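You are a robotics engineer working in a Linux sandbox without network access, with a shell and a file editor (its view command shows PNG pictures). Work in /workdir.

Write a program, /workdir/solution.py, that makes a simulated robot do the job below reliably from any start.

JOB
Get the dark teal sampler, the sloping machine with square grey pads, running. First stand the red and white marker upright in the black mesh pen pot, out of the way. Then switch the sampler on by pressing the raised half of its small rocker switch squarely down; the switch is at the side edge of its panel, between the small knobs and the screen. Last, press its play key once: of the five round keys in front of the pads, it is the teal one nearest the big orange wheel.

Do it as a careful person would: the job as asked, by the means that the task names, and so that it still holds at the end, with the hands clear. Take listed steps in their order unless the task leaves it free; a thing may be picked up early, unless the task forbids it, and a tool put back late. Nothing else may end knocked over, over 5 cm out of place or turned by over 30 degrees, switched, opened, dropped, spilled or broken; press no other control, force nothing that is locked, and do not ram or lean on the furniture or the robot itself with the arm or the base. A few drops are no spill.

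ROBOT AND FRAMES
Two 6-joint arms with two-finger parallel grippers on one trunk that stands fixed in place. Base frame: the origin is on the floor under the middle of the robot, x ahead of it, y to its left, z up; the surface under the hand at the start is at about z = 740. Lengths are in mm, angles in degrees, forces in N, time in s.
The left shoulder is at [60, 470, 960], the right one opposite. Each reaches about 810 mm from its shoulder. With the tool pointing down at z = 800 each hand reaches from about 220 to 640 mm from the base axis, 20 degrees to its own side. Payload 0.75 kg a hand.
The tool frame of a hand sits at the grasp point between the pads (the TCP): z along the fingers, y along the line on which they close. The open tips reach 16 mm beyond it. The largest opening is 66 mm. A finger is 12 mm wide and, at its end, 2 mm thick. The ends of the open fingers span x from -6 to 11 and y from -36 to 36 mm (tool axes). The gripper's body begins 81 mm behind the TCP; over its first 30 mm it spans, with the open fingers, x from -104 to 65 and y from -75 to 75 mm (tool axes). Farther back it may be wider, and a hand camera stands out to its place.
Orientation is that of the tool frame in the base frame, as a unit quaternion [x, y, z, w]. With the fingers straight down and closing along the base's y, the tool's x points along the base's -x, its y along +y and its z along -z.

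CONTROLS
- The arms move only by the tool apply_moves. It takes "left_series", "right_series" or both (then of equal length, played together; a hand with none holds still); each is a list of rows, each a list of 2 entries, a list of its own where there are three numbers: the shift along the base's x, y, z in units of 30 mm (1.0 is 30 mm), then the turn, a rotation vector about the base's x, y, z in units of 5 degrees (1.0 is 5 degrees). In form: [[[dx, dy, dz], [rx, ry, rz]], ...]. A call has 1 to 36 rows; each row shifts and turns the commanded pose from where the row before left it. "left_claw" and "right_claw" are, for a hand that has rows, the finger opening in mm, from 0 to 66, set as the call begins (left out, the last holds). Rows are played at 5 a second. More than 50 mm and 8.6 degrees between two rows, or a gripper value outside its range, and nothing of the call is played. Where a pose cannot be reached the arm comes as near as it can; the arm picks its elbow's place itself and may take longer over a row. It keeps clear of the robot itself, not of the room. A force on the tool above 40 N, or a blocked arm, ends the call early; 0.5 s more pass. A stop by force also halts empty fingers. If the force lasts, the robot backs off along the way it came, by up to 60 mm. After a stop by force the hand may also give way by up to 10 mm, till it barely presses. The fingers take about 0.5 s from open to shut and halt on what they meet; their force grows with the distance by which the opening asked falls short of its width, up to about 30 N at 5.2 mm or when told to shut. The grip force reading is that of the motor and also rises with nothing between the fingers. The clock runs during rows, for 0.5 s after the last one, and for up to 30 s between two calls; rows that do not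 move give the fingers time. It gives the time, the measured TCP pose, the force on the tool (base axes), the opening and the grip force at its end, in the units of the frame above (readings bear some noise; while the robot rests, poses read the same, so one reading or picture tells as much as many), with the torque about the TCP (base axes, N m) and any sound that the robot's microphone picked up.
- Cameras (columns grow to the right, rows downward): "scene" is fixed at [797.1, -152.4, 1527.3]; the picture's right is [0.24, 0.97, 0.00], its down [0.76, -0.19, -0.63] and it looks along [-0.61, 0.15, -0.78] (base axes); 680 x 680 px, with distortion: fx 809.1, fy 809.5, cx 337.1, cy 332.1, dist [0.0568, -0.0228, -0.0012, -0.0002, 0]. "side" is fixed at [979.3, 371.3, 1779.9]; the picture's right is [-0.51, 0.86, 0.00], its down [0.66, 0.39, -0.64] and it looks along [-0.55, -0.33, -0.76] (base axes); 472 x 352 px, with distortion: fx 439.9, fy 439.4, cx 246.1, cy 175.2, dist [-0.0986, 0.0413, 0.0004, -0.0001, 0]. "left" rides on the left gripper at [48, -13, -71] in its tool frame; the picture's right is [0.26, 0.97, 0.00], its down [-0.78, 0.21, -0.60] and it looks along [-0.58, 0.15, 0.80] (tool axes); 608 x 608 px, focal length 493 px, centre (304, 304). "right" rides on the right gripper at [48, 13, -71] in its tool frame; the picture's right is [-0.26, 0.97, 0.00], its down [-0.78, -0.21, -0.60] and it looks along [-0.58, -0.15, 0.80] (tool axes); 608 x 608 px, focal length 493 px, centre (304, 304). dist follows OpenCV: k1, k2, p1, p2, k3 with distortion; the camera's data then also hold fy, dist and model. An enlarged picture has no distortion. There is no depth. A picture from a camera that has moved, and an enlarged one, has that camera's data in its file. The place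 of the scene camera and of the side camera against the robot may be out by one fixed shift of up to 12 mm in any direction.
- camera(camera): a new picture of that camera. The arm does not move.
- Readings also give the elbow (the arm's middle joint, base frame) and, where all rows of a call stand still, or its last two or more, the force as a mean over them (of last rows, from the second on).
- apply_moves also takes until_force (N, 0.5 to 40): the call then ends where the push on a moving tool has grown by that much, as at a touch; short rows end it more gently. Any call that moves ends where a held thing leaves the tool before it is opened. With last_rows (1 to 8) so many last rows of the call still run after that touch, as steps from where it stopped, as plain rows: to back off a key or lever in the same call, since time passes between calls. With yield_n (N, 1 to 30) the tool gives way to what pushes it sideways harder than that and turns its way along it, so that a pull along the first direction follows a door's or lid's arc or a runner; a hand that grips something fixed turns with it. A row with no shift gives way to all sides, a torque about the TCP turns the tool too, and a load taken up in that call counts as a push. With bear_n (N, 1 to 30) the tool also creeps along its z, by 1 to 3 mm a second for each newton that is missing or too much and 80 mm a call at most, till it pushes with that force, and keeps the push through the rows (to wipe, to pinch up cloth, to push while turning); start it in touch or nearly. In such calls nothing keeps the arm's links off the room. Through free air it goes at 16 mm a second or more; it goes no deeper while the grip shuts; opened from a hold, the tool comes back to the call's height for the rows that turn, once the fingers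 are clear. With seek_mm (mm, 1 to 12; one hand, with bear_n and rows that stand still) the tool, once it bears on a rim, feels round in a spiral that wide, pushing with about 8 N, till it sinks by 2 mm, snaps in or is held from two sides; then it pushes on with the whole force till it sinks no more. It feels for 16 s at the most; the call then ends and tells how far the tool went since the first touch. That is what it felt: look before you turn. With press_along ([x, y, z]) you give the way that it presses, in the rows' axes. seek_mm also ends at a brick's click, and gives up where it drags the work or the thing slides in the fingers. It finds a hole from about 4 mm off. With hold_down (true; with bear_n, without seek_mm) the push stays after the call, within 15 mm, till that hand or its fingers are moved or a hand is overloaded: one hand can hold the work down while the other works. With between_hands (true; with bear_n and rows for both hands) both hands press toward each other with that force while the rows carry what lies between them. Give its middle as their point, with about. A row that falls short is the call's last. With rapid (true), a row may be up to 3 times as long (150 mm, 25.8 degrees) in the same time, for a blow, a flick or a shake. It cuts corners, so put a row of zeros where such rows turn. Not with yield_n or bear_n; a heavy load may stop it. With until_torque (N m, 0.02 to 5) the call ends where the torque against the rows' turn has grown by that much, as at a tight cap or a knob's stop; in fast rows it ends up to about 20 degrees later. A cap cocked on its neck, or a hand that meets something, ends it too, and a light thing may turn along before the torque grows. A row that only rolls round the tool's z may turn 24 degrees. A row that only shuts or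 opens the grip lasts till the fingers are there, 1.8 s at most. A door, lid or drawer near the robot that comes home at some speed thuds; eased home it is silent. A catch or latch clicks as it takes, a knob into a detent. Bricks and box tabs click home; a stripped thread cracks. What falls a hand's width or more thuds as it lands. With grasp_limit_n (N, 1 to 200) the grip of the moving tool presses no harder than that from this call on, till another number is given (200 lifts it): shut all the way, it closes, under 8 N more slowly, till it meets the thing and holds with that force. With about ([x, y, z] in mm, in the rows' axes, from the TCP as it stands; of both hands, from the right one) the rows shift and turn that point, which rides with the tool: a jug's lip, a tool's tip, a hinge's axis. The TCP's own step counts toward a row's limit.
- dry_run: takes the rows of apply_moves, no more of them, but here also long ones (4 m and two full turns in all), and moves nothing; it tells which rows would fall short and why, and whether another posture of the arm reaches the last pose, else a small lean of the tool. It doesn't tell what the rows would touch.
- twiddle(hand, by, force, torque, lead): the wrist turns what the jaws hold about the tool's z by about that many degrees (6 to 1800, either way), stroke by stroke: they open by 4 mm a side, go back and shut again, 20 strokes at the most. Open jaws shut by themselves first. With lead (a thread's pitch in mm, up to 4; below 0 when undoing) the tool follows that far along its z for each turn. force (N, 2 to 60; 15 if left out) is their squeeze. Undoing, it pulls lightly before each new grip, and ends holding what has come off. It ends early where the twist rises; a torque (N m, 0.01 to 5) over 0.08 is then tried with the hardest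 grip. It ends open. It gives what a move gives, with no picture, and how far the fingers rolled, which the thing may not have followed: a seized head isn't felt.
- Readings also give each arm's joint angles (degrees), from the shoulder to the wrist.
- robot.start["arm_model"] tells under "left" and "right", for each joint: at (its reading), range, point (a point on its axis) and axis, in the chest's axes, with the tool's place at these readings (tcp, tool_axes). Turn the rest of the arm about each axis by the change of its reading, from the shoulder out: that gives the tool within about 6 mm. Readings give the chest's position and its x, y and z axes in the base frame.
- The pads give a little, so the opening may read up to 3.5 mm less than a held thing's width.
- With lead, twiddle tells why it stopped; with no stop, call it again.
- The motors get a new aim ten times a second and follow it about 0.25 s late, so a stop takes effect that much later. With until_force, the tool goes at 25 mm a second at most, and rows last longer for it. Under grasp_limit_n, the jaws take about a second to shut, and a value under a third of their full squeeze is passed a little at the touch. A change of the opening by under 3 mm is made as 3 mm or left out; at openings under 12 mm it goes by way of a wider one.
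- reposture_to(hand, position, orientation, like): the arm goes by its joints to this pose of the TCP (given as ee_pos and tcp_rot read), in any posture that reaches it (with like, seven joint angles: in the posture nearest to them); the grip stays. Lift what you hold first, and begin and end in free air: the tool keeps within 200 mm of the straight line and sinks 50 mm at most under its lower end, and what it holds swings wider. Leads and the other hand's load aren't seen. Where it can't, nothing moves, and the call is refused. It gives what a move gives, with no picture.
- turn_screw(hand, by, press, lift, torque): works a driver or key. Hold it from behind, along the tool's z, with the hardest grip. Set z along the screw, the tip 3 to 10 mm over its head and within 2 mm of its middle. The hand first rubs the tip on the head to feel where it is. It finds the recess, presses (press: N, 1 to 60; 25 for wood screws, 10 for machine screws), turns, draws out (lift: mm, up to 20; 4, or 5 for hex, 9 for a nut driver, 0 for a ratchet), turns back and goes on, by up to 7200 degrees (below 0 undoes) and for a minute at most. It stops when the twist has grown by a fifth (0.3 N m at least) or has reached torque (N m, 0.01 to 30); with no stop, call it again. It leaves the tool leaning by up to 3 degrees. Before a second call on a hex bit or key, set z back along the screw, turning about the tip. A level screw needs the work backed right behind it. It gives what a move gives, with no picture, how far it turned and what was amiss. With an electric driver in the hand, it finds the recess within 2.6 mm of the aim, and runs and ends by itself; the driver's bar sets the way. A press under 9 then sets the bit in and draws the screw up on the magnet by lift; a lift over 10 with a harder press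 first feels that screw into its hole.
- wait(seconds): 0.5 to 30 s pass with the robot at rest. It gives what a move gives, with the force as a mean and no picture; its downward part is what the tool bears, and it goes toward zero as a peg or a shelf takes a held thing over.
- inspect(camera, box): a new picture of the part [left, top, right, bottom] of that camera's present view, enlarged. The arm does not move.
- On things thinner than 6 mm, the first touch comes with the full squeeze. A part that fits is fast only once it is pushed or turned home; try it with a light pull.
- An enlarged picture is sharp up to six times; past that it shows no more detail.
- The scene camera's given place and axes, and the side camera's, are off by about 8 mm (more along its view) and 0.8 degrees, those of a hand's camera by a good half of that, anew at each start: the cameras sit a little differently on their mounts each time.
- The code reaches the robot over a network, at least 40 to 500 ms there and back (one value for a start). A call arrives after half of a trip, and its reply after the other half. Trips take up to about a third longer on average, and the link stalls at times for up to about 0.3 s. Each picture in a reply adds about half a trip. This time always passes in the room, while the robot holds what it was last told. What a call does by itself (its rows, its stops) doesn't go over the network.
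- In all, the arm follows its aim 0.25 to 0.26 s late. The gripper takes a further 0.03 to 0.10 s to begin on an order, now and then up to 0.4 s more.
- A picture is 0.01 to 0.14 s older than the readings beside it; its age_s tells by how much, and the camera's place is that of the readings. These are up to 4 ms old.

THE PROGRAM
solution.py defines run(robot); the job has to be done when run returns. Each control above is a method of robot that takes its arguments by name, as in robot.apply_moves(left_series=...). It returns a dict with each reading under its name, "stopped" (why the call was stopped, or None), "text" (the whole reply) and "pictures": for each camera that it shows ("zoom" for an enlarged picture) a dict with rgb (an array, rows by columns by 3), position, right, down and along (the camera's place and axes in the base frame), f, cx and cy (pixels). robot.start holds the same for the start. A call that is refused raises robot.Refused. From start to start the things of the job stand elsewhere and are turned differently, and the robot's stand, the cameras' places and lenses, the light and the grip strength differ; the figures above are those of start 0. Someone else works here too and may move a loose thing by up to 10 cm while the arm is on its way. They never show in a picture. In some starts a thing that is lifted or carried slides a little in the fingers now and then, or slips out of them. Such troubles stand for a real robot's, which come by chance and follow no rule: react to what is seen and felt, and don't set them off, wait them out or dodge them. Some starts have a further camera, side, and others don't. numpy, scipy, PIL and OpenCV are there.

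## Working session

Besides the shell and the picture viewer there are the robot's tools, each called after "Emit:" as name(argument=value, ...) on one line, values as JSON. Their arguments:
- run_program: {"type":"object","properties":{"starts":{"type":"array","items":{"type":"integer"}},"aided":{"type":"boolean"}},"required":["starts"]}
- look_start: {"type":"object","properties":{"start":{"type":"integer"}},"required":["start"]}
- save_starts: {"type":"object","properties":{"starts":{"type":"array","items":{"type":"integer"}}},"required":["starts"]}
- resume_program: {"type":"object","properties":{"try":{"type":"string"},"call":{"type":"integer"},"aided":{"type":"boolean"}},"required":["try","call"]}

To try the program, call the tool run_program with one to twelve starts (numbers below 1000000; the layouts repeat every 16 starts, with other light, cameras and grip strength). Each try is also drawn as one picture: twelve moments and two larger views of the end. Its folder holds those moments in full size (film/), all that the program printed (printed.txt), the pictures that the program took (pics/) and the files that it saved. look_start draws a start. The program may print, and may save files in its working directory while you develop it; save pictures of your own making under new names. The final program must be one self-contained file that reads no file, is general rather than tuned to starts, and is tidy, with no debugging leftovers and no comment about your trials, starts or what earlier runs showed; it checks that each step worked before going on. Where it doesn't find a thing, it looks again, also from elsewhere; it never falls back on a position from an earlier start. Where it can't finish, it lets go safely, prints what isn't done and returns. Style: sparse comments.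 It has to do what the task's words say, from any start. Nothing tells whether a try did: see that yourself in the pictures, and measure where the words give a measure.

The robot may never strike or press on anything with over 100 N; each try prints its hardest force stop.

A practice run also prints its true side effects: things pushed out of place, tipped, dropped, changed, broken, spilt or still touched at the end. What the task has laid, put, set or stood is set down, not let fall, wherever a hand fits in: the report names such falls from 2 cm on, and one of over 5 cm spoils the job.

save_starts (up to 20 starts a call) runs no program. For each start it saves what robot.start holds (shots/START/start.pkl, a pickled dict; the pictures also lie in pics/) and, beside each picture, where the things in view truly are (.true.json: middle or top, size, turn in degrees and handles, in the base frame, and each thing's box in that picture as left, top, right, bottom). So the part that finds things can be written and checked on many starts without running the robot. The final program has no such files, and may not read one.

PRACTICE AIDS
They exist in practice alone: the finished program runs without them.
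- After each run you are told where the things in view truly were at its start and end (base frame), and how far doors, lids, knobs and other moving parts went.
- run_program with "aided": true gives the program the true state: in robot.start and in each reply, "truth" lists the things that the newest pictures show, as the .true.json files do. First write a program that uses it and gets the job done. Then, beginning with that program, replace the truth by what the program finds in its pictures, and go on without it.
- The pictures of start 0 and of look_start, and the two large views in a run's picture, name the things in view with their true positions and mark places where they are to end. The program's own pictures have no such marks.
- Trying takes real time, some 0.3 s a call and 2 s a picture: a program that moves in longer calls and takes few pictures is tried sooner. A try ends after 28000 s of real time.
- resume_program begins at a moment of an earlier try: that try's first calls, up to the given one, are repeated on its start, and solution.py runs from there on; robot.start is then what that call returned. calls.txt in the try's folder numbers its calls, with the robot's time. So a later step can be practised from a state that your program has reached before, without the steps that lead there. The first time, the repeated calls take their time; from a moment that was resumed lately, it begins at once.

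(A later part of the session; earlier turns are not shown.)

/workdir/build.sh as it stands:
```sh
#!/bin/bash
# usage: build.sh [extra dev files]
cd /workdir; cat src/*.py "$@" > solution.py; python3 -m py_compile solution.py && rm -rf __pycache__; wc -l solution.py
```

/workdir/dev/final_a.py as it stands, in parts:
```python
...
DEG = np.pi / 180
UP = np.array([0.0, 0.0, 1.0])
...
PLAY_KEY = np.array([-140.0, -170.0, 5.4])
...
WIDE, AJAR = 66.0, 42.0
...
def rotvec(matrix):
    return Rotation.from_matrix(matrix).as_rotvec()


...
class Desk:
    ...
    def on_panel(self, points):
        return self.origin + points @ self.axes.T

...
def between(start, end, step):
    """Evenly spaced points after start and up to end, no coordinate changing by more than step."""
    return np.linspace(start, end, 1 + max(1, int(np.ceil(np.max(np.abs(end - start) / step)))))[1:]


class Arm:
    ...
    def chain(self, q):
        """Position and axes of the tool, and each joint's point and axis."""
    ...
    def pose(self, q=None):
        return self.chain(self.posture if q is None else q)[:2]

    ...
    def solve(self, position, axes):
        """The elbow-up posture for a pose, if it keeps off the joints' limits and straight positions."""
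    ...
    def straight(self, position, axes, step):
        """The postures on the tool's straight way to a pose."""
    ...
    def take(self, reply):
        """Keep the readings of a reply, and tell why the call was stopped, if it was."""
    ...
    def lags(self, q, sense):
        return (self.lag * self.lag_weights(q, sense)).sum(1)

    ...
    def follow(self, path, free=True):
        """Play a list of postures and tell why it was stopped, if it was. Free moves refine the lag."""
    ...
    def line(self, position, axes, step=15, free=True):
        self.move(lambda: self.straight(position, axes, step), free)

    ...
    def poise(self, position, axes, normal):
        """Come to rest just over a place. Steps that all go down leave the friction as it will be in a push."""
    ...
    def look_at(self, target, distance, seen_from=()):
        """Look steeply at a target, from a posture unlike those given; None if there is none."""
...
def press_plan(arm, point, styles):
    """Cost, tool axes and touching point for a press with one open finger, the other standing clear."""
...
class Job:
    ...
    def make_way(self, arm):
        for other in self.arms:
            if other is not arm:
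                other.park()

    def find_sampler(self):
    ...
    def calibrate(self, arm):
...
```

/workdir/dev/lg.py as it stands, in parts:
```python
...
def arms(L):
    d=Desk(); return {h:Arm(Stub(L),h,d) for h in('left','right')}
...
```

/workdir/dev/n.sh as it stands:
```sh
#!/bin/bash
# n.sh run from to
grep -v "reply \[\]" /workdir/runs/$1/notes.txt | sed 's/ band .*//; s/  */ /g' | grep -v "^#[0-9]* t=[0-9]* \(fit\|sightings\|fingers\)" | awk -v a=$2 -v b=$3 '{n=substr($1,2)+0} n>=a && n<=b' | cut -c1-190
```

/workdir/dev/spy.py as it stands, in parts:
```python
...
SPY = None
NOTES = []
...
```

Emit:
run_program(starts=[107,110,106,114], aided=true)

```text
start 107: the program ran to its end; ended at 213 s after 82 calls; force stops 0; side effects: none; picture: runs/037_start107/film.png
truly, at the start (base frame, mm): marker pen middle [325.0, 118.0, 749.0], turned -151.0 degrees; pen pot top [398.0, 262.0, 744.0], turned -150.0 degrees; sampler power switch middle [618.0, 17.0, 822.0], turned to -12.0 degrees (shut -12.0, open 12.0); sampler play key middle [564.0, -196.0, 807.0], slid to -0.0 (shut 0.0, open 2.0); sampler tempo wheel middle [514.0, -50.0, 814.0], turned to 90.0 degrees (shut 0.0, open 270.0); sampler bar key middle [516.0, -96.0, 806.0], slid to -0.0 (shut 0.0, open 2.0); sampler step key middle [525.0, -116.0, 806.0], slid to -0.0 (shut 0.0, open 2.0); sampler loop key middle [540.0, -85.0, 808.0], slid to -0.0 (shut 0.0, open 2.0); sampler tap key middle [535.0, -135.0, 806.0], slid to -0.0 (shut 0.0, open 2.0); sampler song key middle [549.0, -105.0, 808.0], slid to -0.0 (shut 0.0, open 2.0); sampler undo key middle [544.0, -155.0, 806.0], slid to -0.0 (shut 0.0, open 2.0); sampler trim key middle [558.0, -125.0,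 808.0], slid to -0.0 (shut 0.0, open 2.0); sampler record gain knob middle [563.0, -8.0, 823.0], turned to 135.0 degrees (shut 0.0, open 270.0); sampler volume knob middle [579.0, -42.0, 823.0], turned to 135.0 degrees (shut 0.0, open 270.0); sampler load key middle [567.0, -144.0, 808.0], slid to -0.0 (shut 0.0, open 2.0); pen pot middle [398.0, 262.0, 789.0], turned -150.0 degrees
truly, at the end (base frame, mm): marker pen middle [409.0, 279.0, 811.0], turned 52.0 degrees; pen pot top [399.0, 262.0, 744.0], turned -150.0 degrees; sampler power switch middle [618.0, 17.0, 823.0], turned to 12.0 degrees (shut -12.0, open 12.0); sampler play key middle [564.0, -196.0, 807.0], slid to -0.0 (shut 0.0, open 2.0); computer mouse scroll wheel middle [392.0, 371.0, 767.0], turned to -0.0 degrees (shut 0.0, open 360.0); computer mouse middle [365.0, 369.0, 761.0], turned -92.0 degrees; charging pad middle [462.0, 450.0, 745.0], turned -90.0 degrees; computer keyboard enter key middle [356.0, 604.0, 750.0], slid to -0.0 (shut 0.0, open 2.0); pen pot middle [399.0, 262.0, 789.0], turned -150.0 degrees; pad controller pad eleven middle [518.0, -604.0, 762.0], slid to -0.0 (shut 0.0, open 2.0); drinking glass middle [516.0, 236.0, 799.0], turned -90.0 degrees; midi keyboard middle d key middle [626.0, 428.0, 794.0], turned to -0.0 degrees (shut 0.0, open 3.0); midi keyboard tenor a key middle [631.0, 498.0, 794.0], turned to -0.0 degrees (shut 0.0, open 3.0); sampler save key middle [614.0, -305.0, 807.0], slid to -0.0 (shut 0.0, open 2.0); sampler erase key middle [631.0, -341.0, 807.0], slid to -0.0 (shut 0.0, open 2.0); midi keyboard middle c key middle [638.0, 453.0, 794.0], turned to -0.0 degrees (shut 0.0, open 3.0)
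truly, parts that move: sampler power switch turns from -12 (shut) to 12 (open) degrees: -12 at the start, -12 to 12 on the way, 12 at the end; sampler play key slides from 0 (shut) to 2 (open) mm: -0 at the start, -0 to 2 on the way, -0 at the end; sampler tempo wheel turns from 0 (shut) to 270 (open) degrees: 90 at the start, 90 to 90 on the way, 90 at the end; sampler bar key slides from 0 (shut) to 2 (open) mm: -0 at the start, -0 to -0 on the way, -0 at the end; sampler step key slides from 0 (shut) to 2 (open) mm: -0 at the start, -0 to -0 on the way, -0 at the end; sampler loop key slides from 0 (shut) to 2 (open) mm: -0 at the start, -0 to -0 on the way, -0 at the end; sampler tap key slides from 0 (shut) to 2 (open) mm: -0 at the start, -0 to -0 on the way, -0 at the end; sampler song key slides from 0 (shut) to 2 (open) mm: -0 at the start, -0 to -0 on the way, -0 at the end
press l 7 clicks 1
press r 5 clicks 1
The play key clicked once.
Done: the marker stands in the pot, the sampler is on and its play key was pressed.
calls 83 pics 22 cpu 16

start 110: the program ran to its end; ended at 206 s after 76 calls; force stops 0; side effects: none; picture: runs/037_start110/film.png
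truly, at the start (base frame, mm): marker pen middle [277.0, 17.0, 749.0], turned 55.0 degrees; pen pot top [310.0, 177.0, 744.0], turned 7.0 degrees; sampler power switch middle [568.0, -33.0, 822.0], turned to -12.0 degrees (shut -12.0, open 12.0); sampler play key middle [514.0, -246.0, 807.0], slid to -0.0 (shut 0.0, open 2.0); pen pot middle [310.0, 177.0, 789.0], turned 7.0 degrees; sampler tempo wheel middle [464.0, -100.0, 814.0], turned to 90.0 degrees (shut 0.0, open 270.0); sampler bar key middle [466.0, -146.0, 806.0], slid to -0.0 (shut 0.0, open 2.0); drinking glass middle [466.0, 186.0, 799.0], turned -90.0 degrees; sampler step key middle [475.0, -166.0, 806.0], slid to -0.0 (shut 0.0, open 2.0); sampler loop key middle [490.0, -135.0, 808.0], slid to -0.0 (shut 0.0, open 2.0); sampler tap key middle [485.0, -185.0, 806.0], slid to -0.0 (shut 0.0, open 2.0); sampler song key middle [499.0, -155.0, 808.0], slid to -0.0 (shut 0.0, open 2.0); sampler undo key middle [494.0, -205.0, 806.0], slid to -0.0 (shut 0.0, open 2.0); sampler trim key middle [508.0, -175.0, 808.0], slid to -0.0 (shut 0.0, open 2.0); sampler record gain knob middle [513.0, -58.0, 823.0], turned to 135.0 degrees (shut 0.0, open 270.0); sampler volume knob middle [529.0, -92.0, 823.0], turned to 135.0 degrees (shut 0.0, open 270.0)
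truly, at the end (base frame, mm): marker pen middle [321.0, 197.0, 812.0], turned 63.0 degrees; pen pot top [310.0, 177.0, 744.0], turned 7.0 degrees; sampler power switch middle [568.0, -33.0, 823.0], turned to 12.0 degrees (shut -12.0, open 12.0); sampler play key middle [514.0, -246.0, 807.0], slid to -0.0 (shut 0.0, open 2.0); computer mouse scroll wheel middle [342.0, 321.0, 767.0], turned to -0.0 degrees (shut 0.0, open 360.0); computer mouse middle [315.0, 319.0, 761.0], turned -92.0 degrees; computer keyboard close bracket key middle [328.0, 547.0, 751.0], slid to -0.0 (shut 0.0, open 2.0); computer keyboard delete key middle [349.0, 551.0, 753.0], slid to -0.0 (shut 0.0, open 2.0); charging pad middle [412.0, 400.0, 745.0], turned -90.0 degrees; computer keyboard up key middle [287.0, 539.0, 748.0], slid to -0.0 (shut 0.0, open 2.0); computer keyboard enter key middle [306.0, 554.0, 750.0], slid to -0.0 (shut 0.0, open 2.0); computer keyboard right key middle [266.0, 535.0, 747.0], slid to -0.0 (shut 0.0, open 2.0); computer keyboard open bracket key middle [324.0, 568.0, 751.0], slid to -0.0 (shut 0.0, open 2.0); computer keyboard minus key middle [345.0, 572.0, 753.0], slid to -0.0 (shut 0.0, open 2.0); computer keyboard slash key middle [283.0, 560.0, 748.0], slid to -0.0 (shut 0.0, open 2.0); computer keyboard down key middle [262.0, 556.0, 747.0], slid to -0.0 (shut 0.0, open 2.0)
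truly, parts that move: sampler power switch turns from -12 (shut) to 12 (open) degrees: -12 at the start, -12 to 12 on the way, 12 at the end; sampler play key slides from 0 (shut) to 2 (open) mm: -0 at the start, -0 to 2 on the way, -0 at the end; sampler tempo wheel turns from 0 (shut) to 270 (open) degrees: 90 at the start, 90 to 90 on the way, 90 at the end; sampler bar key slides from 0 (shut) to 2 (open) mm: -0 at the start, -0 to -0 on the way, -0 at the end; sampler step key slides from 0 (shut) to 2 (open) mm: -0 at the start, -0 to -0 on the way, -0 at the end; sampler loop key slides from 0 (shut) to 2 (open) mm: -0 at the start, -0 to -0 on the way, -0 at the end; sampler tap key slides from 0 (shut) to 2 (open) mm: -0 at the start, -0 to -0 on the way, -0 at the end; sampler song key slides from 0 (shut) to 2 (open) mm: -0 at the start, -0 to -0 on the way, -0 at the end
press r 7 clicks 1
press r 5 clicks 1
The play key clicked once.
Done: the marker stands in the pot, the sampler is on and its play key was pressed.
calls 77 pics 22 cpu 19

start 106: the program ran to its end; ended at 256 s after 93 calls; force stops 0; side effects: none; picture: runs/037_start106/film.png
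truly, at the start (base frame, mm): marker pen middle [278.0, 63.0, 749.0], turned 19.0 degrees; pen pot top [235.0, 211.0, 744.0], turned 51.0 degrees; sampler power switch middle [568.0, -33.0, 822.0], turned to -12.0 degrees (shut -12.0, open 12.0); sampler play key middle [514.0, -246.0, 807.0], slid to -0.0 (shut 0.0, open 2.0); sampler tempo wheel middle [464.0, -100.0, 814.0], turned to 90.0 degrees (shut 0.0, open 270.0); sampler bar key middle [466.0, -146.0, 806.0], slid to -0.0 (shut 0.0, open 2.0); sampler step key middle [475.0, -166.0, 806.0], slid to -0.0 (shut 0.0, open 2.0); sampler loop key middle [490.0, -135.0, 808.0], slid to -0.0 (shut 0.0, open 2.0); sampler tap key middle [485.0, -185.0, 806.0], slid to -0.0 (shut 0.0, open 2.0); sampler song key middle [499.0, -155.0, 808.0], slid to -0.0 (shut 0.0, open 2.0); sampler undo key middle [494.0, -205.0, 806.0], slid to -0.0 (shut 0.0, open 2.0); sampler record gain knob middle [513.0, -58.0, 823.0], turned to 135.0 degrees (shut 0.0, open 270.0); sampler trim key middle [508.0, -175.0, 808.0], slid to -0.0 (shut 0.0, open 2.0); sampler volume knob middle [529.0, -92.0, 823.0], turned to 135.0 degrees (shut 0.0, open 270.0); sampler attack slider middle [538.0, -127.0, 820.0], slid to 8.0 (shut 0.0, open 50.0); sampler load key middle [517.0, -194.0, 808.0], slid to -0.0 (shut 0.0, open 2.0)
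truly, at the end (base frame, mm): marker pen middle [236.0, 212.0, 811.0], turned -176.0 degrees; pen pot top [235.0, 211.0, 744.0], turned 52.0 degrees; sampler power switch middle [568.0, -33.0, 823.0], turned to 12.0 degrees (shut -12.0, open 12.0); sampler play key middle [514.0, -246.0, 807.0], slid to -0.0 (shut 0.0, open 2.0); computer mouse scroll wheel middle [342.0, 321.0, 767.0], turned to -0.0 degrees (shut 0.0, open 360.0); computer keyboard close bracket key middle [328.0, 547.0, 751.0], slid to -0.0 (shut 0.0, open 2.0); computer keyboard delete key middle [349.0, 551.0, 753.0], slid to -0.0 (shut 0.0, open 2.0); computer keyboard up key middle [287.0, 539.0, 748.0], slid to -0.0 (shut 0.0, open 2.0); computer keyboard enter key middle [306.0, 554.0, 750.0], slid to -0.0 (shut 0.0, open 2.0); charging pad middle [412.0, 400.0, 745.0], turned -90.0 degrees; computer keyboard open bracket key middle [324.0, 568.0, 751.0], slid to -0.0 (shut 0.0, open 2.0); computer keyboard right key middle [266.0, 535.0, 747.0], slid to -0.0 (shut 0.0, open 2.0); computer keyboard minus key middle [345.0, 572.0, 753.0], slid to -0.0 (shut 0.0, open 2.0); computer mouse middle [315.0, 319.0, 761.0], turned -92.0 degrees; computer keyboard slash key middle [283.0, 560.0, 748.0], slid to -0.0 (shut 0.0, open 2.0); computer keyboard down key middle [262.0, 556.0, 747.0], slid to -0.0 (shut 0.0, open 2.0)
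truly, parts that move: sampler power switch turns from -12 (shut) to 12 (open) degrees: -12 at the start, -12 to 12 on the way, 12 at the end; sampler play key slides from 0 (shut) to 2 (open) mm: -0 at the start, -0 to 2 on the way, -0 at the end; sampler tempo wheel turns from 0 (shut) to 270 (open) degrees: 90 at the start, 90 to 90 on the way, 90 at the end; sampler bar key slides from 0 (shut) to 2 (open) mm: -0 at the start, -0 to -0 on the way, -0 at the end; sampler step key slides from 0 (shut) to 2 (open) mm: -0 at the start, -0 to -0 on the way, -0 at the end; sampler loop key slides from 0 (shut) to 2 (open) mm: -0 at the start, -0 to -0 on the way, -0 at the end; sampler tap key slides from 0 (shut) to 2 (open) mm: -0 at the start, -0 to -0 on the way, -0 at the end; sampler song key slides from 0 (shut) to 2 (open) mm: -0 at the start, -0 to -0 on the way, -0 at the end
press r 7 clicks 1
press r 5 clicks 2
The play key clicked 2 times in one push.
Done: the marker stands in the pot, the sampler is on and its play key was pressed.
calls 94 pics 29 cpu 20

start 114: the program ran to its end; ended at 227 s after 84 calls; force stops 0; side effects: none; picture: runs/037_start114/film.png
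truly, at the start (base frame, mm): marker pen middle [304.0, 139.0, 749.0], turned -158.0 degrees; pen pot top [305.0, 251.0, 744.0], turned 153.0 degrees; sampler power switch middle [568.0, 17.0, 822.0], turned to -12.0 degrees (shut -12.0, open 12.0); sampler play key middle [514.0, -196.0, 807.0], slid to -0.0 (shut 0.0, open 2.0); sampler tempo wheel middle [464.0, -50.0, 814.0], turned to 90.0 degrees (shut 0.0, open 270.0); sampler bar key middle [466.0, -96.0, 806.0], slid to -0.0 (shut 0.0, open 2.0); sampler step key middle [475.0, -116.0, 806.0], slid to -0.0 (shut 0.0, open 2.0); sampler loop key middle [489.0, -85.0, 808.0], slid to -0.0 (shut 0.0, open 2.0); sampler tap key middle [485.0, -136.0, 806.0], slid to -0.0 (shut 0.0, open 2.0); sampler song key middle [499.0, -105.0, 808.0], slid to -0.0 (shut 0.0, open 2.0); sampler record gain knob middle [513.0, -9.0, 823.0], turned to 135.0 degrees (shut 0.0, open 270.0); sampler undo key middle [494.0, -155.0, 806.0], slid to -0.0 (shut 0.0, open 2.0); sampler trim key middle [508.0, -125.0, 808.0], slid to -0.0 (shut 0.0, open 2.0); sampler volume knob middle [529.0, -42.0, 823.0], turned to 135.0 degrees (shut 0.0, open 270.0); pen pot middle [305.0, 251.0, 789.0], turned 153.0 degrees; sampler attack slider middle [538.0, -77.0, 820.0], slid to 8.0 (shut 0.0, open 50.0)
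truly, at the end (base frame, mm): marker pen middle [304.0, 251.0, 811.0], turned 76.0 degrees; pen pot top [305.0, 251.0, 744.0], turned 153.0 degrees; sampler power switch middle [569.0, 17.0, 823.0], turned to 12.0 degrees (shut -12.0, open 12.0); sampler play key middle [514.0, -196.0, 807.0], slid to -0.0 (shut 0.0, open 2.0); computer mouse scroll wheel middle [342.0, 370.0, 767.0], turned to -0.0 degrees (shut 0.0, open 360.0); computer mouse middle [315.0, 369.0, 761.0], turned -92.0 degrees; charging pad middle [412.0, 450.0, 745.0], turned -90.0 degrees; pen pot middle [305.0, 251.0, 789.0], turned 153.0 degrees; computer keyboard enter key middle [306.0, 604.0, 750.0], slid to -0.0 (shut 0.0, open 2.0); sampler erase key middle [581.0, -341.0, 807.0], slid to -0.0 (shut 0.0, open 2.0); sampler save key middle [564.0, -305.0, 807.0], slid to -0.0 (shut 0.0, open 2.0); pad controller pad eleven middle [468.0, -604.0, 762.0], slid to -0.0 (shut 0.0, open 2.0); midi keyboard middle d key middle [576.0, 428.0, 794.0], turned to -0.0 degrees (shut 0.0, open 3.0); sampler record key middle [547.0, -268.0, 807.0], slid to -0.0 (shut 0.0, open 2.0); midi keyboard tenor a key middle [581.0, 498.0, 794.0], turned to -0.0 degrees (shut 0.0, open 3.0); midi keyboard middle c key middle [588.0, 453.0, 794.0], turned to -0.0 degrees (shut 0.0, open 3.0)
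truly, parts that move: sampler power switch turns from -12 (shut) to 12 (open) degrees: -12 at the start, -12 to 12 on the way, 12 at the end; sampler play key slides from 0 (shut) to 2 (open) mm: -0 at the start, -0 to 2 on the way, -0 at the end; sampler tempo wheel turns from 0 (shut) to 270 (open) degrees: 90 at the start, 90 to 90 on the way, 90 at the end; sampler bar key slides from 0 (shut) to 2 (open) mm: -0 at the start, -0 to -0 on the way, -0 at the end; sampler step key slides from 0 (shut) to 2 (open) mm: -0 at the start, -0 to -0 on the way, -0 at the end; sampler loop key slides from 0 (shut) to 2 (open) mm: -0 at the start, -0 to -0 on the way, -0 at the end; sampler tap key slides from 0 (shut) to 2 (open) mm: -0 at the start, -0 to -0 on the way, -0 at the end; sampler song key slides from 0 (shut) to 2 (open) mm: -0 at the start, -0 to -0 on the way, -0 at the end
lost in follow_marker
press l 7 clicks 1
press r 5 clicks 1
The play key clicked once.
Done: the marker stands in the pot, the sampler is on and its play key was pressed.
calls 85 pics 25 cpu 19
```

```bash
cd /workdir && dev/n.sh 037_start106 84 100; echo; dev/n.sh 037_start106 18 60 | cut -c1-170
```

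```text
#84 t=227 line r [540.1 -6.1 887. ] miss [-0.2 0.1 -2.5] [-0.3 0.1 -0. ] F [0.4, -0.3, -8.9] op 65.9 el 48
#84 t=227 CLICKS right 7 1
#85 t=233 travel r [20.8 34.7 42.1 24.4 86.5 70.8] at [ 559.6 -193. 1067. ] miss [ 0.2 -0.3 0.1]
#86 t=233 GLOW 0.91
#86 t=233 press plan left inf False None
#86 t=233 press plan right 4 [ 34. -42. -84.] [ 8.1 35.2 15.4]
#86 t=233 press plan right 4 [ 34. -42. -84.] [ 8.1 35.2 15.4]
#87 t=241 travel r [ 34.8 21.5 102.5 -45.7 42.4 52.5] at [ 511.6 -270.3 894.3] miss [-0.5 2.6 5.7]
#88 t=242 line r [ 513.7 -272.2 871.8] miss [ 0.1 0.6 -0.4] [ 0.1 -0.1 -0.1] F [-0.4, 1.7, 5.8] op 65.9 el 103
#89 t=243 line r [ 514.9 -271.6 857.8] miss [ 0.7 0.9 -0.6] [ 0.2 -0.1 0. ] F [-0.4, 1.0, 4.5] op 65.9 el 103
#90 t=244 line r [ 515.9 -271.1 846.9] miss [0.6 0.7 1.2] [ 0.2 -0.3 -0.1] F [1.0, 2.9, 5.7] op 65.9 el 103
#91 t=248 reply ['heard: click']
#92 t=250 reply ['heard: click']
#92 t=250 line r [ 515.3 -271. 860.8] miss [-2.7 -2.5 -6.8] [-0.8 1.1 -0.4] F [-0.4, -0.2, -9.8] op 65.9 el 103
#93 t=252 line r [ 512.1 -272.9 888.7] miss [-0.6 -1.3 -4.4] [-0.5 0.6 -0.4] F [1.0, -0.1, -9.8] op 65.9 el 102
#93 t=252 CLICKS right 5 2
#94 t=256 travel r [ 5. -16.5 102.7 0. 93.9 -0. ] at [ 330.7 -444.6 1082.9] miss [ 0.7 1.9 -2.1]

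#18 t=53 travel l [ 71.5 33.3 82.9 -32.4 53.4 -127.5] at [309.8 -6.6 873. ] miss [-0.1 -0.3 0.9]
#21 t=63 travel l [ 20.7 41.2 46.8 1.6 72. -164.6] at [631.7 251.8 968.6] miss [ 2.6 2.6 -0.6]
#22 t=63 find_pot [640. 186. 738.8] 0.38 m [278. 63. 749.]/19
#23 t=70 travel l [ 40.5 10.7 88.3 -39.7 54.5 -120.5] at [ 511.3 221.7 1054.3] miss [-0.2 1.3 -0.6]
#24 t=70 find_pot [624. 83. 738.8] 0.40 m [278. 63. 749.]/19
#26 t=80 travel l [ 5. -16.5 102.7 -0. 93.9 -0.1] at [ 331. 447.2 1085.8] miss [1. 0.7 0.8]
#28 t=80 find_pot [613. 210. 738.8] 0.43 m [278. 63. 749.]/19
#29 t=87 travel l [ 15.6 41.4 48.7 25.9 75.4 103.1] at [605.2 230. 972.7] miss [-3.2 0.7 1. ]
#30 t=87 find_pot [609. 336. 738.8] 0.36 m [278. 63. 749.]/19
#31 t=94 travel l [ 26.7 9.5 86.4 -1.4 44. 162.2] at [ 540.8 232.1 1061.5] miss [ 1.4 -0.3 -0.5]
#32 t=94 find_pot [625. 105. 738.8] 0.33 m [278. 63. 749.]/19
#32 t=94 find_pot [623. 242. 738.8] 0.36 m [278. 63. 749.]/19
#33 t=98 travel l [ 42.8 -6. 100.8 -0.8 65.3 162.3] at [ 348.6 204.7 1052. ] miss [-3.1 0.9 -0.2]
#34 t=98 find_pot [236. 207. 738.8] 0.56 m [278. 63. 749.]/19 p [235. 211. 789.]/51
#35 t=102 travel l [ 35.6 -14.6 128.1 32.3 60.1 80.6] at [242.6 226.1 971.1] miss [ 0.7 0.2 -0.6]
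#36 t=102 find_pot [236. 210. 738.8] 0.66 m [278. 63. 749.]/19 p [235. 211. 789.]/51
#37 t=106 travel l [ 47.1 12.1 104.4 32.8 54. 85.2] at [293.1 92.8 932.8] miss [1.7 0.2 0. ]
#38 t=106 find_marker [274.5 61.1 747.8] m [278. 63. 749.]/19 p [235. 211. 789.]/51
#38 t=106 pick plan left 23 [317.9 72.6 759.3] held [-101. -0. 51. 25. -0. 3.] lean -14
#38 t=106 pick plan right 61 [315. 71.9 758.3] held [-107. -0. 24. 27. -0. 8.] lean -14
#38 t=106 pick plan left 23 [317.9 72.6 759.3] held [-101. -0. 51. 25. -0. 3.] lean -14
#40 t=118 travel l [ 49.3 53.1 56. 14.2 91.7 -112. ] at [342.1 66.6 812.3] miss [-0.5 0.1 -1.3]
#41 t=118 MARK 0.91 [276.2 62.1 747.3] ax [95. 32. 1.] moved [2.3 2. ] m [278. 63. 749.]/19 p [235. 211. 789.]/51
#42 t=120 line l [328.7 71.4 779.2] miss [-0.3 0.7 -0.1] [ 0. -0.2 -0.1] F [4.5, -3.1, 4.4] op 42.0 el 63
#43 t=120 MARK 0.92 [276.2 61.6 747.7] ax [95. 32. 1.] moved [0.5 0.7] m [278. 63. 749.]/19 p [235. 211. 789.]/51
#44 t=122 line l [319.6 73.1 759.3] miss [ 2.9 -1.7 2.7] [-0.4 -0.3 0.1] F [14.1, -14.1, 12.0] op 40.9 el 65
#45 t=122 MARK 0.90 [276.6 61.9 747.9] ax [95. 31. 2.] moved [0.5 0.7] m [278. 63. 749.]/19 p [235. 211. 789.]/51
#47 t=125 line l [320.8 71.3 784.6] miss [-2.2 -1.5 -0.3] [-0.1 -0.3 -0. ] F [11.1, -13.6, -9.8] op 17.0 el 66
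#48 t=128 travel l [ 49.2 51.6 63.6 24.1 63.9 -93.3] at [361.9 4.4 783.5] miss [-4.1 1. -3.1]
#49 t=130 line l [366.1 3.4 884.6] miss [-1.1 -0. 2.2] [ 0.3 -0.4 -0. ] F [-1.2, 1.6, -9.9] op 17.0 el 59
#51 t=141 travel l [ 24.8 15.7 110.6 50.9 102. 42.1] at [245.9 217.9 981.7] miss [1.1 0.3 1.3]
#52 t=141 MARK 0.72 [237.9 212.6 936.5] ax [ -2. 1. 100.] moved [2.2 3. ] m [238. 215. 936.]/143 p [235. 211. 789.]/51
#52 t=141 HOLD [-101. -2. 51. 25. 0. 1.] 17.0
#52 t=141 find_pot [239. 209. 738.8] 0.35 m [238. 215. 936.]/143 p [235. 211. 789.]/51
#52 t=141 POTSTAYS True
#53 t=144 line l [243.1 216.3 960.4] miss [ 1.3 1. -0.2] [-0.1 0.1 0.2] F [2.2, -1.1, 5.0] op 17.0 el 112
#54 t=146 line l [243.1 216.3 880.4] miss [ 0.8 -0.1 0.4] [ 0.1 -0.3 0. ] F [4.0, -1.3, 5.4] op 17.0 el 114
#55 t=146 MARK 0.89 [235.9 210.7 836. ] ax [ -2. 1. 100.] moved [0.7 0.6] m [235. 213. 835.]/146 p [235. 211. 789.]/51
#55 t=146 HOLD [-101. -2. 51. 25. 0. 1.] 17.0
#56 t=150 line l [243.1 216.3 855.9] miss [-0.3 0.5 0.8] [ 0.1 -0.3 -0.1] F [-3.0, 3.3, 7.3] op 17.0 el 114
#58 t=154 line l [291.2 244.1 898.4] miss [ 0.4 -0.5 -0.7] [-0.1 0.1 -0.2] F [-3.8, -0.4, -8.7] op 42.0 el 105
#59 t=160 travel l [ 35.3 -17.1 124.5 30.6 65.3 84.2] at [ 241.1 227.2 1003.2] miss [-0.4 -1. 2.6]
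#60 t=160 find_pot [236. 209. 738.8] 0.63 m [236. 212. 811.]/-176 p [235. 211. 789.]/52
```

```bash
cd /workdir && head -60 dev/k1.py; echo ------; cat dev/k2.py; echo ------; cat dev/ka.py; ls runs | tr '\n' ' '
```

```text
def run(robot):
    job = Job(robot)
    job.find_sampler()
    arm = job.arms[1]
    job.make_way(arm); job.calibrate(arm)
    desk = job.desk; n = desk.axes[:, 2]
    def now(name='play'):
        return [t['now'] for t in SPY.truth if name + ' key' in t['name']]
    for name, key, styles in (('play', PLAY_KEY, KEY_STYLES[:1]), ('play', PLAY_KEY, [(0, 0, 0)]), ('stop', PLAY_KEY - [0, 40, 0], [(0, 0, 0)])):
        _, axes, tip = press_plan(arm, key, styles)
        if axes is None:
            out = unit((desk.on_panel(key) - arm.shoulder) * [1, 1, 0]); axes = frame(-n, -out); tip = FINGER_TIP.mean(0) * [1, 0, 1]; arm.claw = 0.0
        arm.look_at(desk.on_panel(key), 250) if arm.claw else None
        touch = desk.on_panel(key) - axes @ tip
        arm.travel(arm.solve(touch + 50 * n, axes))
        arm.settle(touch + 20 * n, axes, (2.5, 5), n); arm.settle(touch + 5 * n, axes, (1.6, 2.5), n)
        at, turned = arm.pose(); above = (at - touch) @ n; o = []
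        def step(h, sense):
            q = arm.invert(at + (h - above) * n, turned, arm.posture)
            q2 = arm.invert(at + (h - above - 1) * n, turned, arm.posture)
            aim = q - arm.errors[:6] + arm.lags(q, arm.sense) + sense * np.eye(6)[1]
            (p, a), (p2, a2) = arm.pose(arm.aim), arm.pose(aim)
            arm.clicks = 0
            arm.play([[((p2 - p) / 30).tolist(), (rotvec(a2 @ a.T) / (5 * DEG)).tolist()], [[0, 0, 0], [0, 0, 0]]]); arm.aim = aim
            o.append('%.1f:%.1f/%s%s' % (h, (arm.pose()[0] - touch) @ n, now(name), '*' * arm.clicks))
        for h in np.arange(min(above, 3), -7, -0.5): step(h, 0)
        print(name, 'down', *o); o = []
        for h in np.arange(-5, 34, 1.0):
            step(h, 0)
            if now(name) == [0] and (arm.pose()[0] - touch) @ n > 2: break
        print(name, 'up', *o)
        arm.line(touch + 50 * n, axes, free=False)
------


def run(robot):
    import json
    job = Job(robot)
    job.find_sampler()
    arm = job.arms[1]
    job.make_way(arm); job.calibrate(arm)
    desk = job.desk; n = desk.axes[:, 2]; target = desk.on_panel(PLAY_KEY)
    rng = np.random.default_rng(int(abs(robot.start['left_ee_pos'][0]) * 10))
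    out = unit((target - arm.shoulder) * [1, 1, 0]); res = []
    def play_aims(aims):
        aims = [arm.aim] + list(aims); aims.append(aims[-1])
        poses = [arm.pose(a) for a in aims]
        rows = [[((b - a) / 30).tolist(), (rotvec(B @ A.T) / (5 * DEG)).tolist()] for (a, A), (b, B) in zip(poses, poses[1:])]
        st = arm.play(rows); arm.aim = aims[-1]
        if st: arm.anchored = False
        return st
    for tilt, lean, opening in STYLES:
        finger = 1
        axes = frame(rot(np.cross(out, UP) * tilt * DEG) @ -n, -out) @ rot([-lean * DEG, 0, 0])
        finger = -1
        tip = (FINGER_TIP.mean(0) + [0, opening / 2, 0]) * [1, finger if opening else 0, 1] + np.clip(-n @ axes / 0.25, -1, 1) * [4.8, 1.1 if opening else 2.2, 0]
        touch = target - axes @ tip
        q = arm.solve(touch + 50 * n, axes)
        if q is None or arm.solve(touch, axes) is None or arm.clearance(arm.solve(touch, axes), opening) < 2: continue
        arm.claw = float(opening); arm.travel(q)
        for rep in range(REPS):
            if not arm.anchored: arm.anchor()
            arm.line(touch + 7 * n, axes)
            at, turned = arm.pose(); above = (at - touch) @ n
            if above < 2.5 or np.linalg.norm(np.cross(at - touch, n)) > 4:
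                arm.line(touch + 25 * n, axes); continue
            dv, depth = DOWN[rng.integers(len(DOWN))]; um, uv = UPS[rng.integers(len(UPS))]
            arm.clicks = 0
            def go(hs): return arm.follow([arm.invert(at + (h - above) * n, turned, arm.posture) for h in hs], free=False)
            if dv > 0:
                st = go(between(above, -depth, dv))
            else:
                h0 = above
                for h1 in np.arange(-1, -8, -depth):
                    st = go(between(h0, h1, -dv)); h0 = h1
                    if arm.clicks or st: break
            d, now, F = arm.clicks, [t['now'] for t in SPY.truth if 'play key' in t['name']], SPY.last['right_force']; arm.clicks = 0
            low = (arm.pose()[0] - touch) @ n
            if um == 'line':
                st2 = arm.follow([arm.invert(at + (h - above) * n, turned, arm.posture) for h in [low + uv, low + 2 * uv, max(22, low + 2 * uv)]], free=False)
            else:
                j = dict(sh=1, el=2, wr=4)[um]
                p, _, P, S = arm.chain(arm.posture); lever = np.cross(S[j], p + turned @ tip - P[j]) @ n
                sense = arm.sense.copy(); sense[j] = np.sign(lever)
                total = 8 + (arm.lags(arm.posture, sense) - (arm.aim - arm.read))[j] * lever
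                st2 = play_aims([arm.aim + np.eye(6)[j] * h / lever for h in between(0, total, uv)]); arm.sense = sense
            u = arm.clicks; arm.clicks = 0
            res.append(dict(style=(tilt, lean, opening), down=(dv, depth), up=(um, uv), d=d, u=u, x=arm.clicks, now=now, F=F, low=low, st=bool(st), st2=bool(st2), off=((at - touch) @ desk.axes).tolist()))
        arm.line(touch + 50 * n, axes)
    json.dump(res, open('res.json', 'w'))


STYLES = [(15, 25, 66), (25, 22, 66), (20, 35, 66), (10, 18, 66)]
DOWN = [(0.6, 4.5), (1.2, 3.2), (1.2, 5), (-1.2, 1.2)]
UPS = [('line', 3.5), ('line', 5), ('line', 8), ('line', 14)]
REPS = 32
------
import sys,json,glob,collections,numpy as np
R=[dict(r,run=f.split('/')[-2]) for p in sys.argv[1:] for f in sorted(glob.glob(f'/workdir/runs/{p}*/res.json')) for r in json.load(open(f))]
def table(rows,cols,ev,ok=lambda r:True):
    C=sorted({str(r[cols]) for r in R})
    print(' '*18,*[c.ljust(14) for c in C],'all')
    for k in sorted({str(r[rows]) for r in R})+['all']:
        o=[]
        for c in C+['all']:
            S=[r for r in R if k in('all',str(r[rows])) and c in('all',str(r[cols])) and ok(r)]
            o.append(('%d/%d'%(sum(map(ev,S)),len(S))).ljust(14))
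        print(k.ljust(18),*o)
print('DOWN doubles'); table('style','down',lambda r:r['d']>1,lambda r:r['d']>0)
print('UP extra'); table('style','up',lambda r:r['u']+r['x']>0,lambda r:r['d']>0)
table('run','style',lambda r:r['d']+r['u']+r['x']>1,lambda r:r['d']>0)
print('no click',sum(r['d']==0 for r in R),'stops',sum(r['st'] for r in R),sum(r['st2'] for r in R),len(R))
table('down','up',lambda r:r['u']+r['x']>0,lambda r:r['d']>0)
002_start4 004_start0 005_start0 005_start16 006_start0 007_start1 008_start0 009_start0 009_start7 010_start0 010_start9 011_start0 012_start0 013_start0 014_start0 015_start0 016_start0 017_start0 017_start9 018_start0 019_start0 019_start9 020_start0 020_start3 021_start1 021_start10 021_start13 021_start2 021_start4 021_start8 022_start13 022_start2 022_start3 022_start4 022_start8 023_start11 023_start12 023_start13 023_start3 023_start5 023_start6 024_start11 025_start0 025_start11 025_start12 025_start3 026_start11 026_start12 026_start4 026_start6 027_start11 027_start12 027_start14 027_start4 027_start6 027_start7 028_start9 029_start15 029_start17 029_start18 029_start19 029_start20 029_start24 030_start15 030_start31 031_start21 031_start24 031_start25 031_start36 032_start21 032_start24 032_start25 032_start36 033_start15 033_start21 033_start22 033_start23 033_start25 033_start36 034_start26 034_start27 034_start28 034_start29 034_start30 034_start32 034_start33 034_start34 035_start100 035_start101 035_start102 035_start103 035_start104 035_start105 035_start111 035_start115 036_start106 036_start107 036_start108 036_start109 036_start110 036_start112 036_start113 036_start114 037_start106 037_start107 037_start110 037_start114 
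```

```bash
cd /workdir && ls runs/*/res.json; for p in $(ls runs/*/res.json | cut -d/ -f2 | cut -d_ -f1 | sort -u); do echo "=== $p"; python3 dev/ka.py $p; done
```

```text
runs/025_start0/res.json
runs/025_start11/res.json
runs/025_start12/res.json
runs/025_start3/res.json
runs/026_start11/res.json
runs/026_start12/res.json
runs/026_start4/res.json
runs/026_start6/res.json
=== 025
DOWN doubles
                   [1.2, 5]       [14, 5]        [2.5, 5]       [6, 5]         all
[0, 30, 66]        0/9            1/14           3/18           0/12           4/53          
[15, 25, 0]        2/19           3/13           4/13           1/9            10/54         
[15, 25, 66]       0/14           0/8            0/19           1/14           1/55          
[30, 30, 0]        0/14           4/16           3/11           5/13           12/54         
[30, 30, 66]       0/16           3/12           3/15           0/12           6/55          
all                2/72           11/63          13/76          7/60           33/271        
UP extra
                   ['line', 2]    ['line', 5]    ['sh', 10]     ['sh', 35]     ['sh', 3]      all
[0, 30, 66]        3/10           2/9            2/10           1/15           4/9            12/53         
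[15, 25, 0]        6/17           1/9            2/10           2/6            8/12           19/54         
[15, 25, 66]       1/16           1/14           2/6            0/8            0/11           4/55          
[30, 30, 0]        1/9            0/15           6/11           2/10           5/9            14/54         
[30, 30, 66]       0/8            0/14           2/9            0/12           6/12           8/55          
all                11/60          4/61           14/46          5/51           23/53          57/271        
                   [0, 30, 66]    [15, 25, 0]    [15, 25, 66]   [30, 30, 0]    [30, 30, 66]   all
025_start0         3/14           3/14           1/14           7/14           2/14           16/70         
025_start11        5/14           7/14           1/14           6/13           7/14           26/69         
025_start12        5/11           10/12          2/13           7/13           3/13           27/62         
025_start3         1/14           5/14           1/14           3/14           2/14           12/70         
all                14/53          25/54          5/55           23/54          14/55          81/271        
no click 3 stops 1 0 274
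                   ['line', 2]    ['line', 5]    ['sh', 10]     ['sh', 35]     ['sh', 3]      all
[1.2, 5]           3/16           2/18           3/14           2/13           6/11           16/72         
[14, 5]            2/9            0/10           4/15           2/19           3/10           11/63         
[2.5, 5]           4/19           1/16           4/10           0/10           11/21          20/76         
[6, 5]             2/16           1/17           3/7            1/9            3/11           10/60         
all                11/60          4/61           14/46          5/51           23/53          57/271        
=== 026
DOWN doubles
                   [-1.2, 1.2]    [0.6, 4.5]     [1.2, 3.2]     [1.2, 5]       all
[10, 18, 66]       1/29           2/33           1/28           3/27           7/117         
[15, 25, 66]       2/23           0/22           0/26           0/16           2/87          
[20, 35, 66]       2/18           8/23           2/18           4/28           16/87         
[25, 22, 66]       3/20           0/27           0/15           1/23           4/85          
all                8/90           10/105         3/87           8/94           29/376        
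UP extra
                   ['line', 14]   ['line', 3.5]  ['line', 5]    ['line', 8]    all
[10, 18, 66]       2/22           6/29           7/31           4/35           19/117        
[15, 25, 66]       3/17           2/29           4/29           1/12           10/87         
[20, 35, 66]       4/25           1/14           1/25           1/23           7/87          
[25, 22, 66]       4/21           0/23           0/22           1/19           5/85          
all                13/85          9/95           12/107         7/89           41/376        
                   [10, 18, 66]   [15, 25, 66]   [20, 35, 66]   [25, 22, 66]   all
026_start11        6/32           3/32           6/32           3/30           18/126        
026_start12        5/26           5/24           10/28          2/25           22/103        
026_start4         6/30           0/0            0/0            0/0            6/30          
026_start6         9/29           3/31           5/27           4/30           21/117        
all                26/117         11/87          21/87          9/85           67/376        
no click 26 stops 1 0 402
                   ['line', 14]   ['line', 3.5]  ['line', 5]    ['line', 8]    all
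[-1.2, 1.2]        9/24           2/21           5/27           2/18           18/90         
[0.6, 4.5]         1/23           2/26           2/26           2/30           7/105         
[1.2, 3.2]         2/18           2/18           4/31           2/20           10/87         
[1.2, 5]           1/20           3/30           1/23           1/21           6/94          
all                13/85          9/95           12/107         7/89           41/376        
```

```bash
cd /workdir && python3 -c "import mujoco" 2>&1 | tail -1; grep -l " down " runs/*/printed.txt; cat runs/024_start11/printed.txt | cut -c1-900
```

```text
runs/024_start11/printed.txt
play down 3.0:2.3/[-0.0] 2.5:1.8/[-0.0] 2.0:1.4/[0.0] 1.5:0.8/[0.3] 1.0:0.6/[0.5] 0.5:0.4/[0.7] 0.0:-0.1/[1.2] -0.5:-0.4/[1.4]* -1.0:-0.6/[1.6] -1.5:-0.9/[1.9] -2.0:-1.1/[2.0] -2.5:-1.2/[2.0] -3.0:-1.5/[2.0] -3.5:-1.5/[2.0] -4.0:-1.4/[2.0] -4.5:-1.4/[2.0] -5.0:-1.5/[2.0] -5.5:-1.5/[2.0] -6.0:-1.5/[2.0] -6.5:-1.5/[2.0]
play up -5.0:-1.5/[2.0] -4.0:-1.5/[2.0] -3.0:-1.5/[2.0] -2.0:-1.4/[2.0] -1.0:-1.3/[2.0] 0.0:-1.3/[2.0] 1.0:-1.2/[2.0] 2.0:-1.2/[2.0] 3.0:-1.1/[2.0] 4.0:-0.9/[2.0] 5.0:-0.9/[2.0] 6.0:-0.8/[2.0] 7.0:-0.8/[1.9] 8.0:-0.7/[1.8] 9.0:-0.7/[1.8] 10.0:-0.6/[1.7] 11.0:-0.3/[1.6]* 12.0:-0.2/[1.5] 13.0:-0.0/[1.4] 14.0:0.2/[1.3] 15.0:0.3/[1.2] 16.0:0.4/[1.1] 17.0:0.4/[1.0] 18.0:0.6/[0.7] 19.0:0.8/[0.5] 20.0:1.1/[0.2] 21.0:1.4/[-0.0] 22.0:1.7/[-0.0] 23.0:2.1/[-0.0]
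play down 3.0:3.4/[-0.0] 2.5:3.1/[-0.0] 2.0:2.5/[-0.0] 1.5:2.0/[-0.0] 1.0:0.8/[0.2] 0.5:0.3/[0.7] 0.0:0.1/[1.0] -0.5:-0.2/[1.2]* -1.0:-0.6/[1.5] -1.5:-0.8/[1.7] -2.0:-1.1/[2.0] -2.5:-1.3/[2.0] -3.0:-1.5/[2.0] -3.5:-1.5/[2.0] -4.0:-1.5/[2.0] -4.5:-1.5/[2.0] -5.0:-1.5/[2.0] -5.5:-1.5/[2.0] -6.0:-1.6/[2.0] -6.5:-1.6/[2.0]
play up -5.0:-1.6/[2.0] -4.0:-1.6/[2.0] -3.0:-1.5/[2.0] -2.0:-1.5/[2.0] -1.0:-1.4/[2.0] 0.0:-1.4/[2.0] 1.0:-1.3/[2.0] 2.0:-1.1/[2.0] 3.0:-1.0/[2.0] 4.0:-1.0/[2.0] 5.0:-0.9/[2.0] 6.0:-0.8/[1.9] 7.0:-0.6/[2.0] 8.0:-0.5/[1.8] 9.0:-0.4/[1.7] 10.0:-0.2/[1.6]* 11.0:-0.0/[1.5] 12.0:0.1/[1.4] 13.0:0.2/[1.3] 14.0:0.3/[1.2] 15.0:0.4/[1.1] 16.0:0.7/[1.1] 17.0:1.0/[0.9] 18.0:1.1/[0.7] 19.0:1.5/[0.5] 20.0:1.7/[0.2] 21.0:1.8/[0.1] 22.0:2.2/[-0.0]
stop down 3.0:3.1/[-0.0] 2.5:2.7/[-0.0] 2.0:1.0/[-0.0] 1.5:0.7/[0.1] 1.0:0.5/[0.3] 0.5:0.5/[0.5] 0.0:0.3/[0.8] -0.5:0.1/[0.9] -1.0:-0.3/[1.2] -1.5:-0.6/[1.5]* -2.0:-0.8/[1.7] -2.5:-1.3/[2.0] -3.0:-1.3/[2.0] -3.5:-1.4/[2.0] -4.0:-1.4/[2.0] -4.5:-1.4/[2.0] -5.0:-1.4/[2.0] -5.5:-1.5/[2.0] -6.0:-1.7/[2.0] -6.5:-1.7/[2.0]
stop up -5.0:-1.8/[2.0] -4.0:-1.7/[2.0] -3.0:-1.6/[2.0] -2.0:-1.6/[2.0] -1.0:-1.6/[2.0] 0.0:-1.5/[2.0] 1.0:-1.5/[2.0] 2.0:-1.4/[2.0] 3.0:-1.4/[2.0] 4.0:-0.8/[2.0] 5.0:-0.9/[2.0] 6.0:-0.8/[2.0] 7.0:-0.7/[1.9] 8.0:-0.6/[1.9] 9.0:-0.6/[1.9]*** 10.0:-0.3/[1.7] 11.0:-0.2/[1.6] 12.0:-0.1/[1.5] 13.0:0.1/[1.5] 14.0:0.1/[1.4] 15.0:0.4/[1.3] 16.0:0.6/[1.2]**** 17.0:0.8/[1.0] 18.0:1.1/[0.8] 19.0:1.3/[0.6] 20.0:1.5/[0.4] 21.0:1.8/[0.1] 22.0:2.2/[-0.0]
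calls 178 pics 8 cpu 3
```

```bash
cd /workdir && cat > dev/k3.py <<'E'


def run(robot):
    import json
    job = Job(robot)
    job.find_sampler()
    arm = job.arms[1]
    job.make_way(arm); job.calibrate(arm)
    desk = job.desk; n = desk.axes[:, 2]; target = desk.on_panel(PLAY_KEY)
    rng = np.random.default_rng(int(abs(robot.start['left_ee_pos'][0]) * 10))
    res = []
    def play_aims(aims, **kw):
        aims = [arm.aim] + list(aims); aims.append(aims[-1])
        poses = [arm.pose(a) for a in aims]
        rows = [[((b - a) / 30).tolist(), (rotvec(B @ A.T) / (5 * DEG)).tolist()] for (a, A), (b, B) in zip(poses, poses[1:])]
        st = arm.take(robot.apply_moves(right_series=rows, **kw)); arm.aim = aims[-1]
        if st: arm.anchored = False
        return st
    arm.claw = WIDE
    for block in range(BLOCKS):
        style = STYLES[block % len(STYLES)]
        cost, axes, tip = press_plan(arm, PLAY_KEY, [(0, *style)])
        if axes is None: continue
        touch0 = target - axes @ tip
        arm.look_at(target + rng.normal(size=3) * 40, 300)
        arm.poise(touch0, axes, n)
        for rep in range(REPS):
            touch = touch0 + desk.axes @ np.r_[rng.normal(size=2) * 1.0, rng.normal() * 0.6]
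            if rep:
                if (arm.pose()[0] - touch) @ n < 24: arm.line(touch + 33 * n, axes, free=False)
                arm.line(touch + 19 * n, axes); arm.line(touch + 8 * n, axes)
            at, turned = arm.pose(); above = (at - touch) @ n
            if above < 3.5 or np.linalg.norm(np.cross(at - touch0, n)) > 4:
                arm.line(touch + 40 * n, axes, free=False); continue
            dv, depth = DOWN[rng.integers(len(DOWN))]; um, uv = UPS[rng.integers(len(UPS))]
            arm.clicks = 0; q0 = arm.posture
            st = arm.follow(arm.straight(at - (above + depth) * n, turned, dv), free=False)
            d, F = arm.clicks, SPY.last['right_force']; arm.clicks = 0
            p, R, P, S = arm.chain(arm.posture); low = (p + R @ tip - target) @ desk.axes; q1 = arm.posture; lead = arm.aim - arm.read
            if st:
                arm.line(touch + 40 * n, axes, free=False); continue
            if um == 'line':
                arm.line(at + ((p - at) @ n + 23) * n, turned, uv, free=False); st2 = None
            else:
                J = np.cross(S, p + R @ tip - P) @ desk.axes
                js = dict(sh=[1], se=[0, 1, 2], shw=[1])[um]
                dq = np.zeros(6); dq[js] = 1 / J[1, 2] if len(js) == 1 else np.linalg.solve(J[js].T, UP)
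                if um == 'shw': dq[4] = 0.5 * np.sign(J[4, 2]) * abs(dq[1])
                sense = np.where(np.abs(dq) * 25 > 0.3 * DEG, np.sign(dq), arm.sense)
                flip = np.where(dq != 0, arm.lags(arm.posture, sense) - arm.lags(arm.posture, arm.sense), 0)
                if uv > 20:
                    aims = [arm.aim + (flip + 38 * dq) * part for part in between(0, 1, uv / (38 + flip[1] / dq[1]))]
                else:
                    aims = [arm.aim + flip + h * dq for h in between(0, 32, uv)]
                st2 = play_aims(aims, rapid=True) if uv > 45 else play_aims(aims); arm.sense = sense
            u = arm.clicks; arm.clicks = 0
            p2, R2 = arm.pose()
            res.append(dict(style=style, down=(dv, depth), up=(um, uv), d=d, u=u, x=0, F=F, low=low.tolist(), st=bool(st), st2=bool(st2), rep=rep,
                            off=((at + turned @ tip - target) @ desk.axes).tolist(), end=((p2 + R2 @ tip - target) @ desk.axes).tolist(),
                            dq=((q1 - q0) / DEG).tolist(), lead=(lead / DEG).tolist(), lag=(arm.lag / DEG).tolist()))
            del SPY.log[1:]; del NOTES[:]
        arm.line(touch + 50 * n, axes, free=False)
        json.dump(res, open('res.json', 'w'))


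STYLES = [(25, 21)]
DOWN = [(1, 5)]
UPS = [('line', 6), ('sh', 36), ('sh', 100), ('se', 100), ('se', 6), ('shw', 100)]
BLOCKS, REPS = 10, 20
E
python3 - <<'E'
s=open('/workdir/dev/k3.py').read()
s=s.replace("def run(robot):\n    import json","def run(robot):\n    import json")
open('/workdir/dev/k3.py','w').write(s)
E
./build.sh dev/k3.py dev/spy.py
```

```text
1432 solution.py
```

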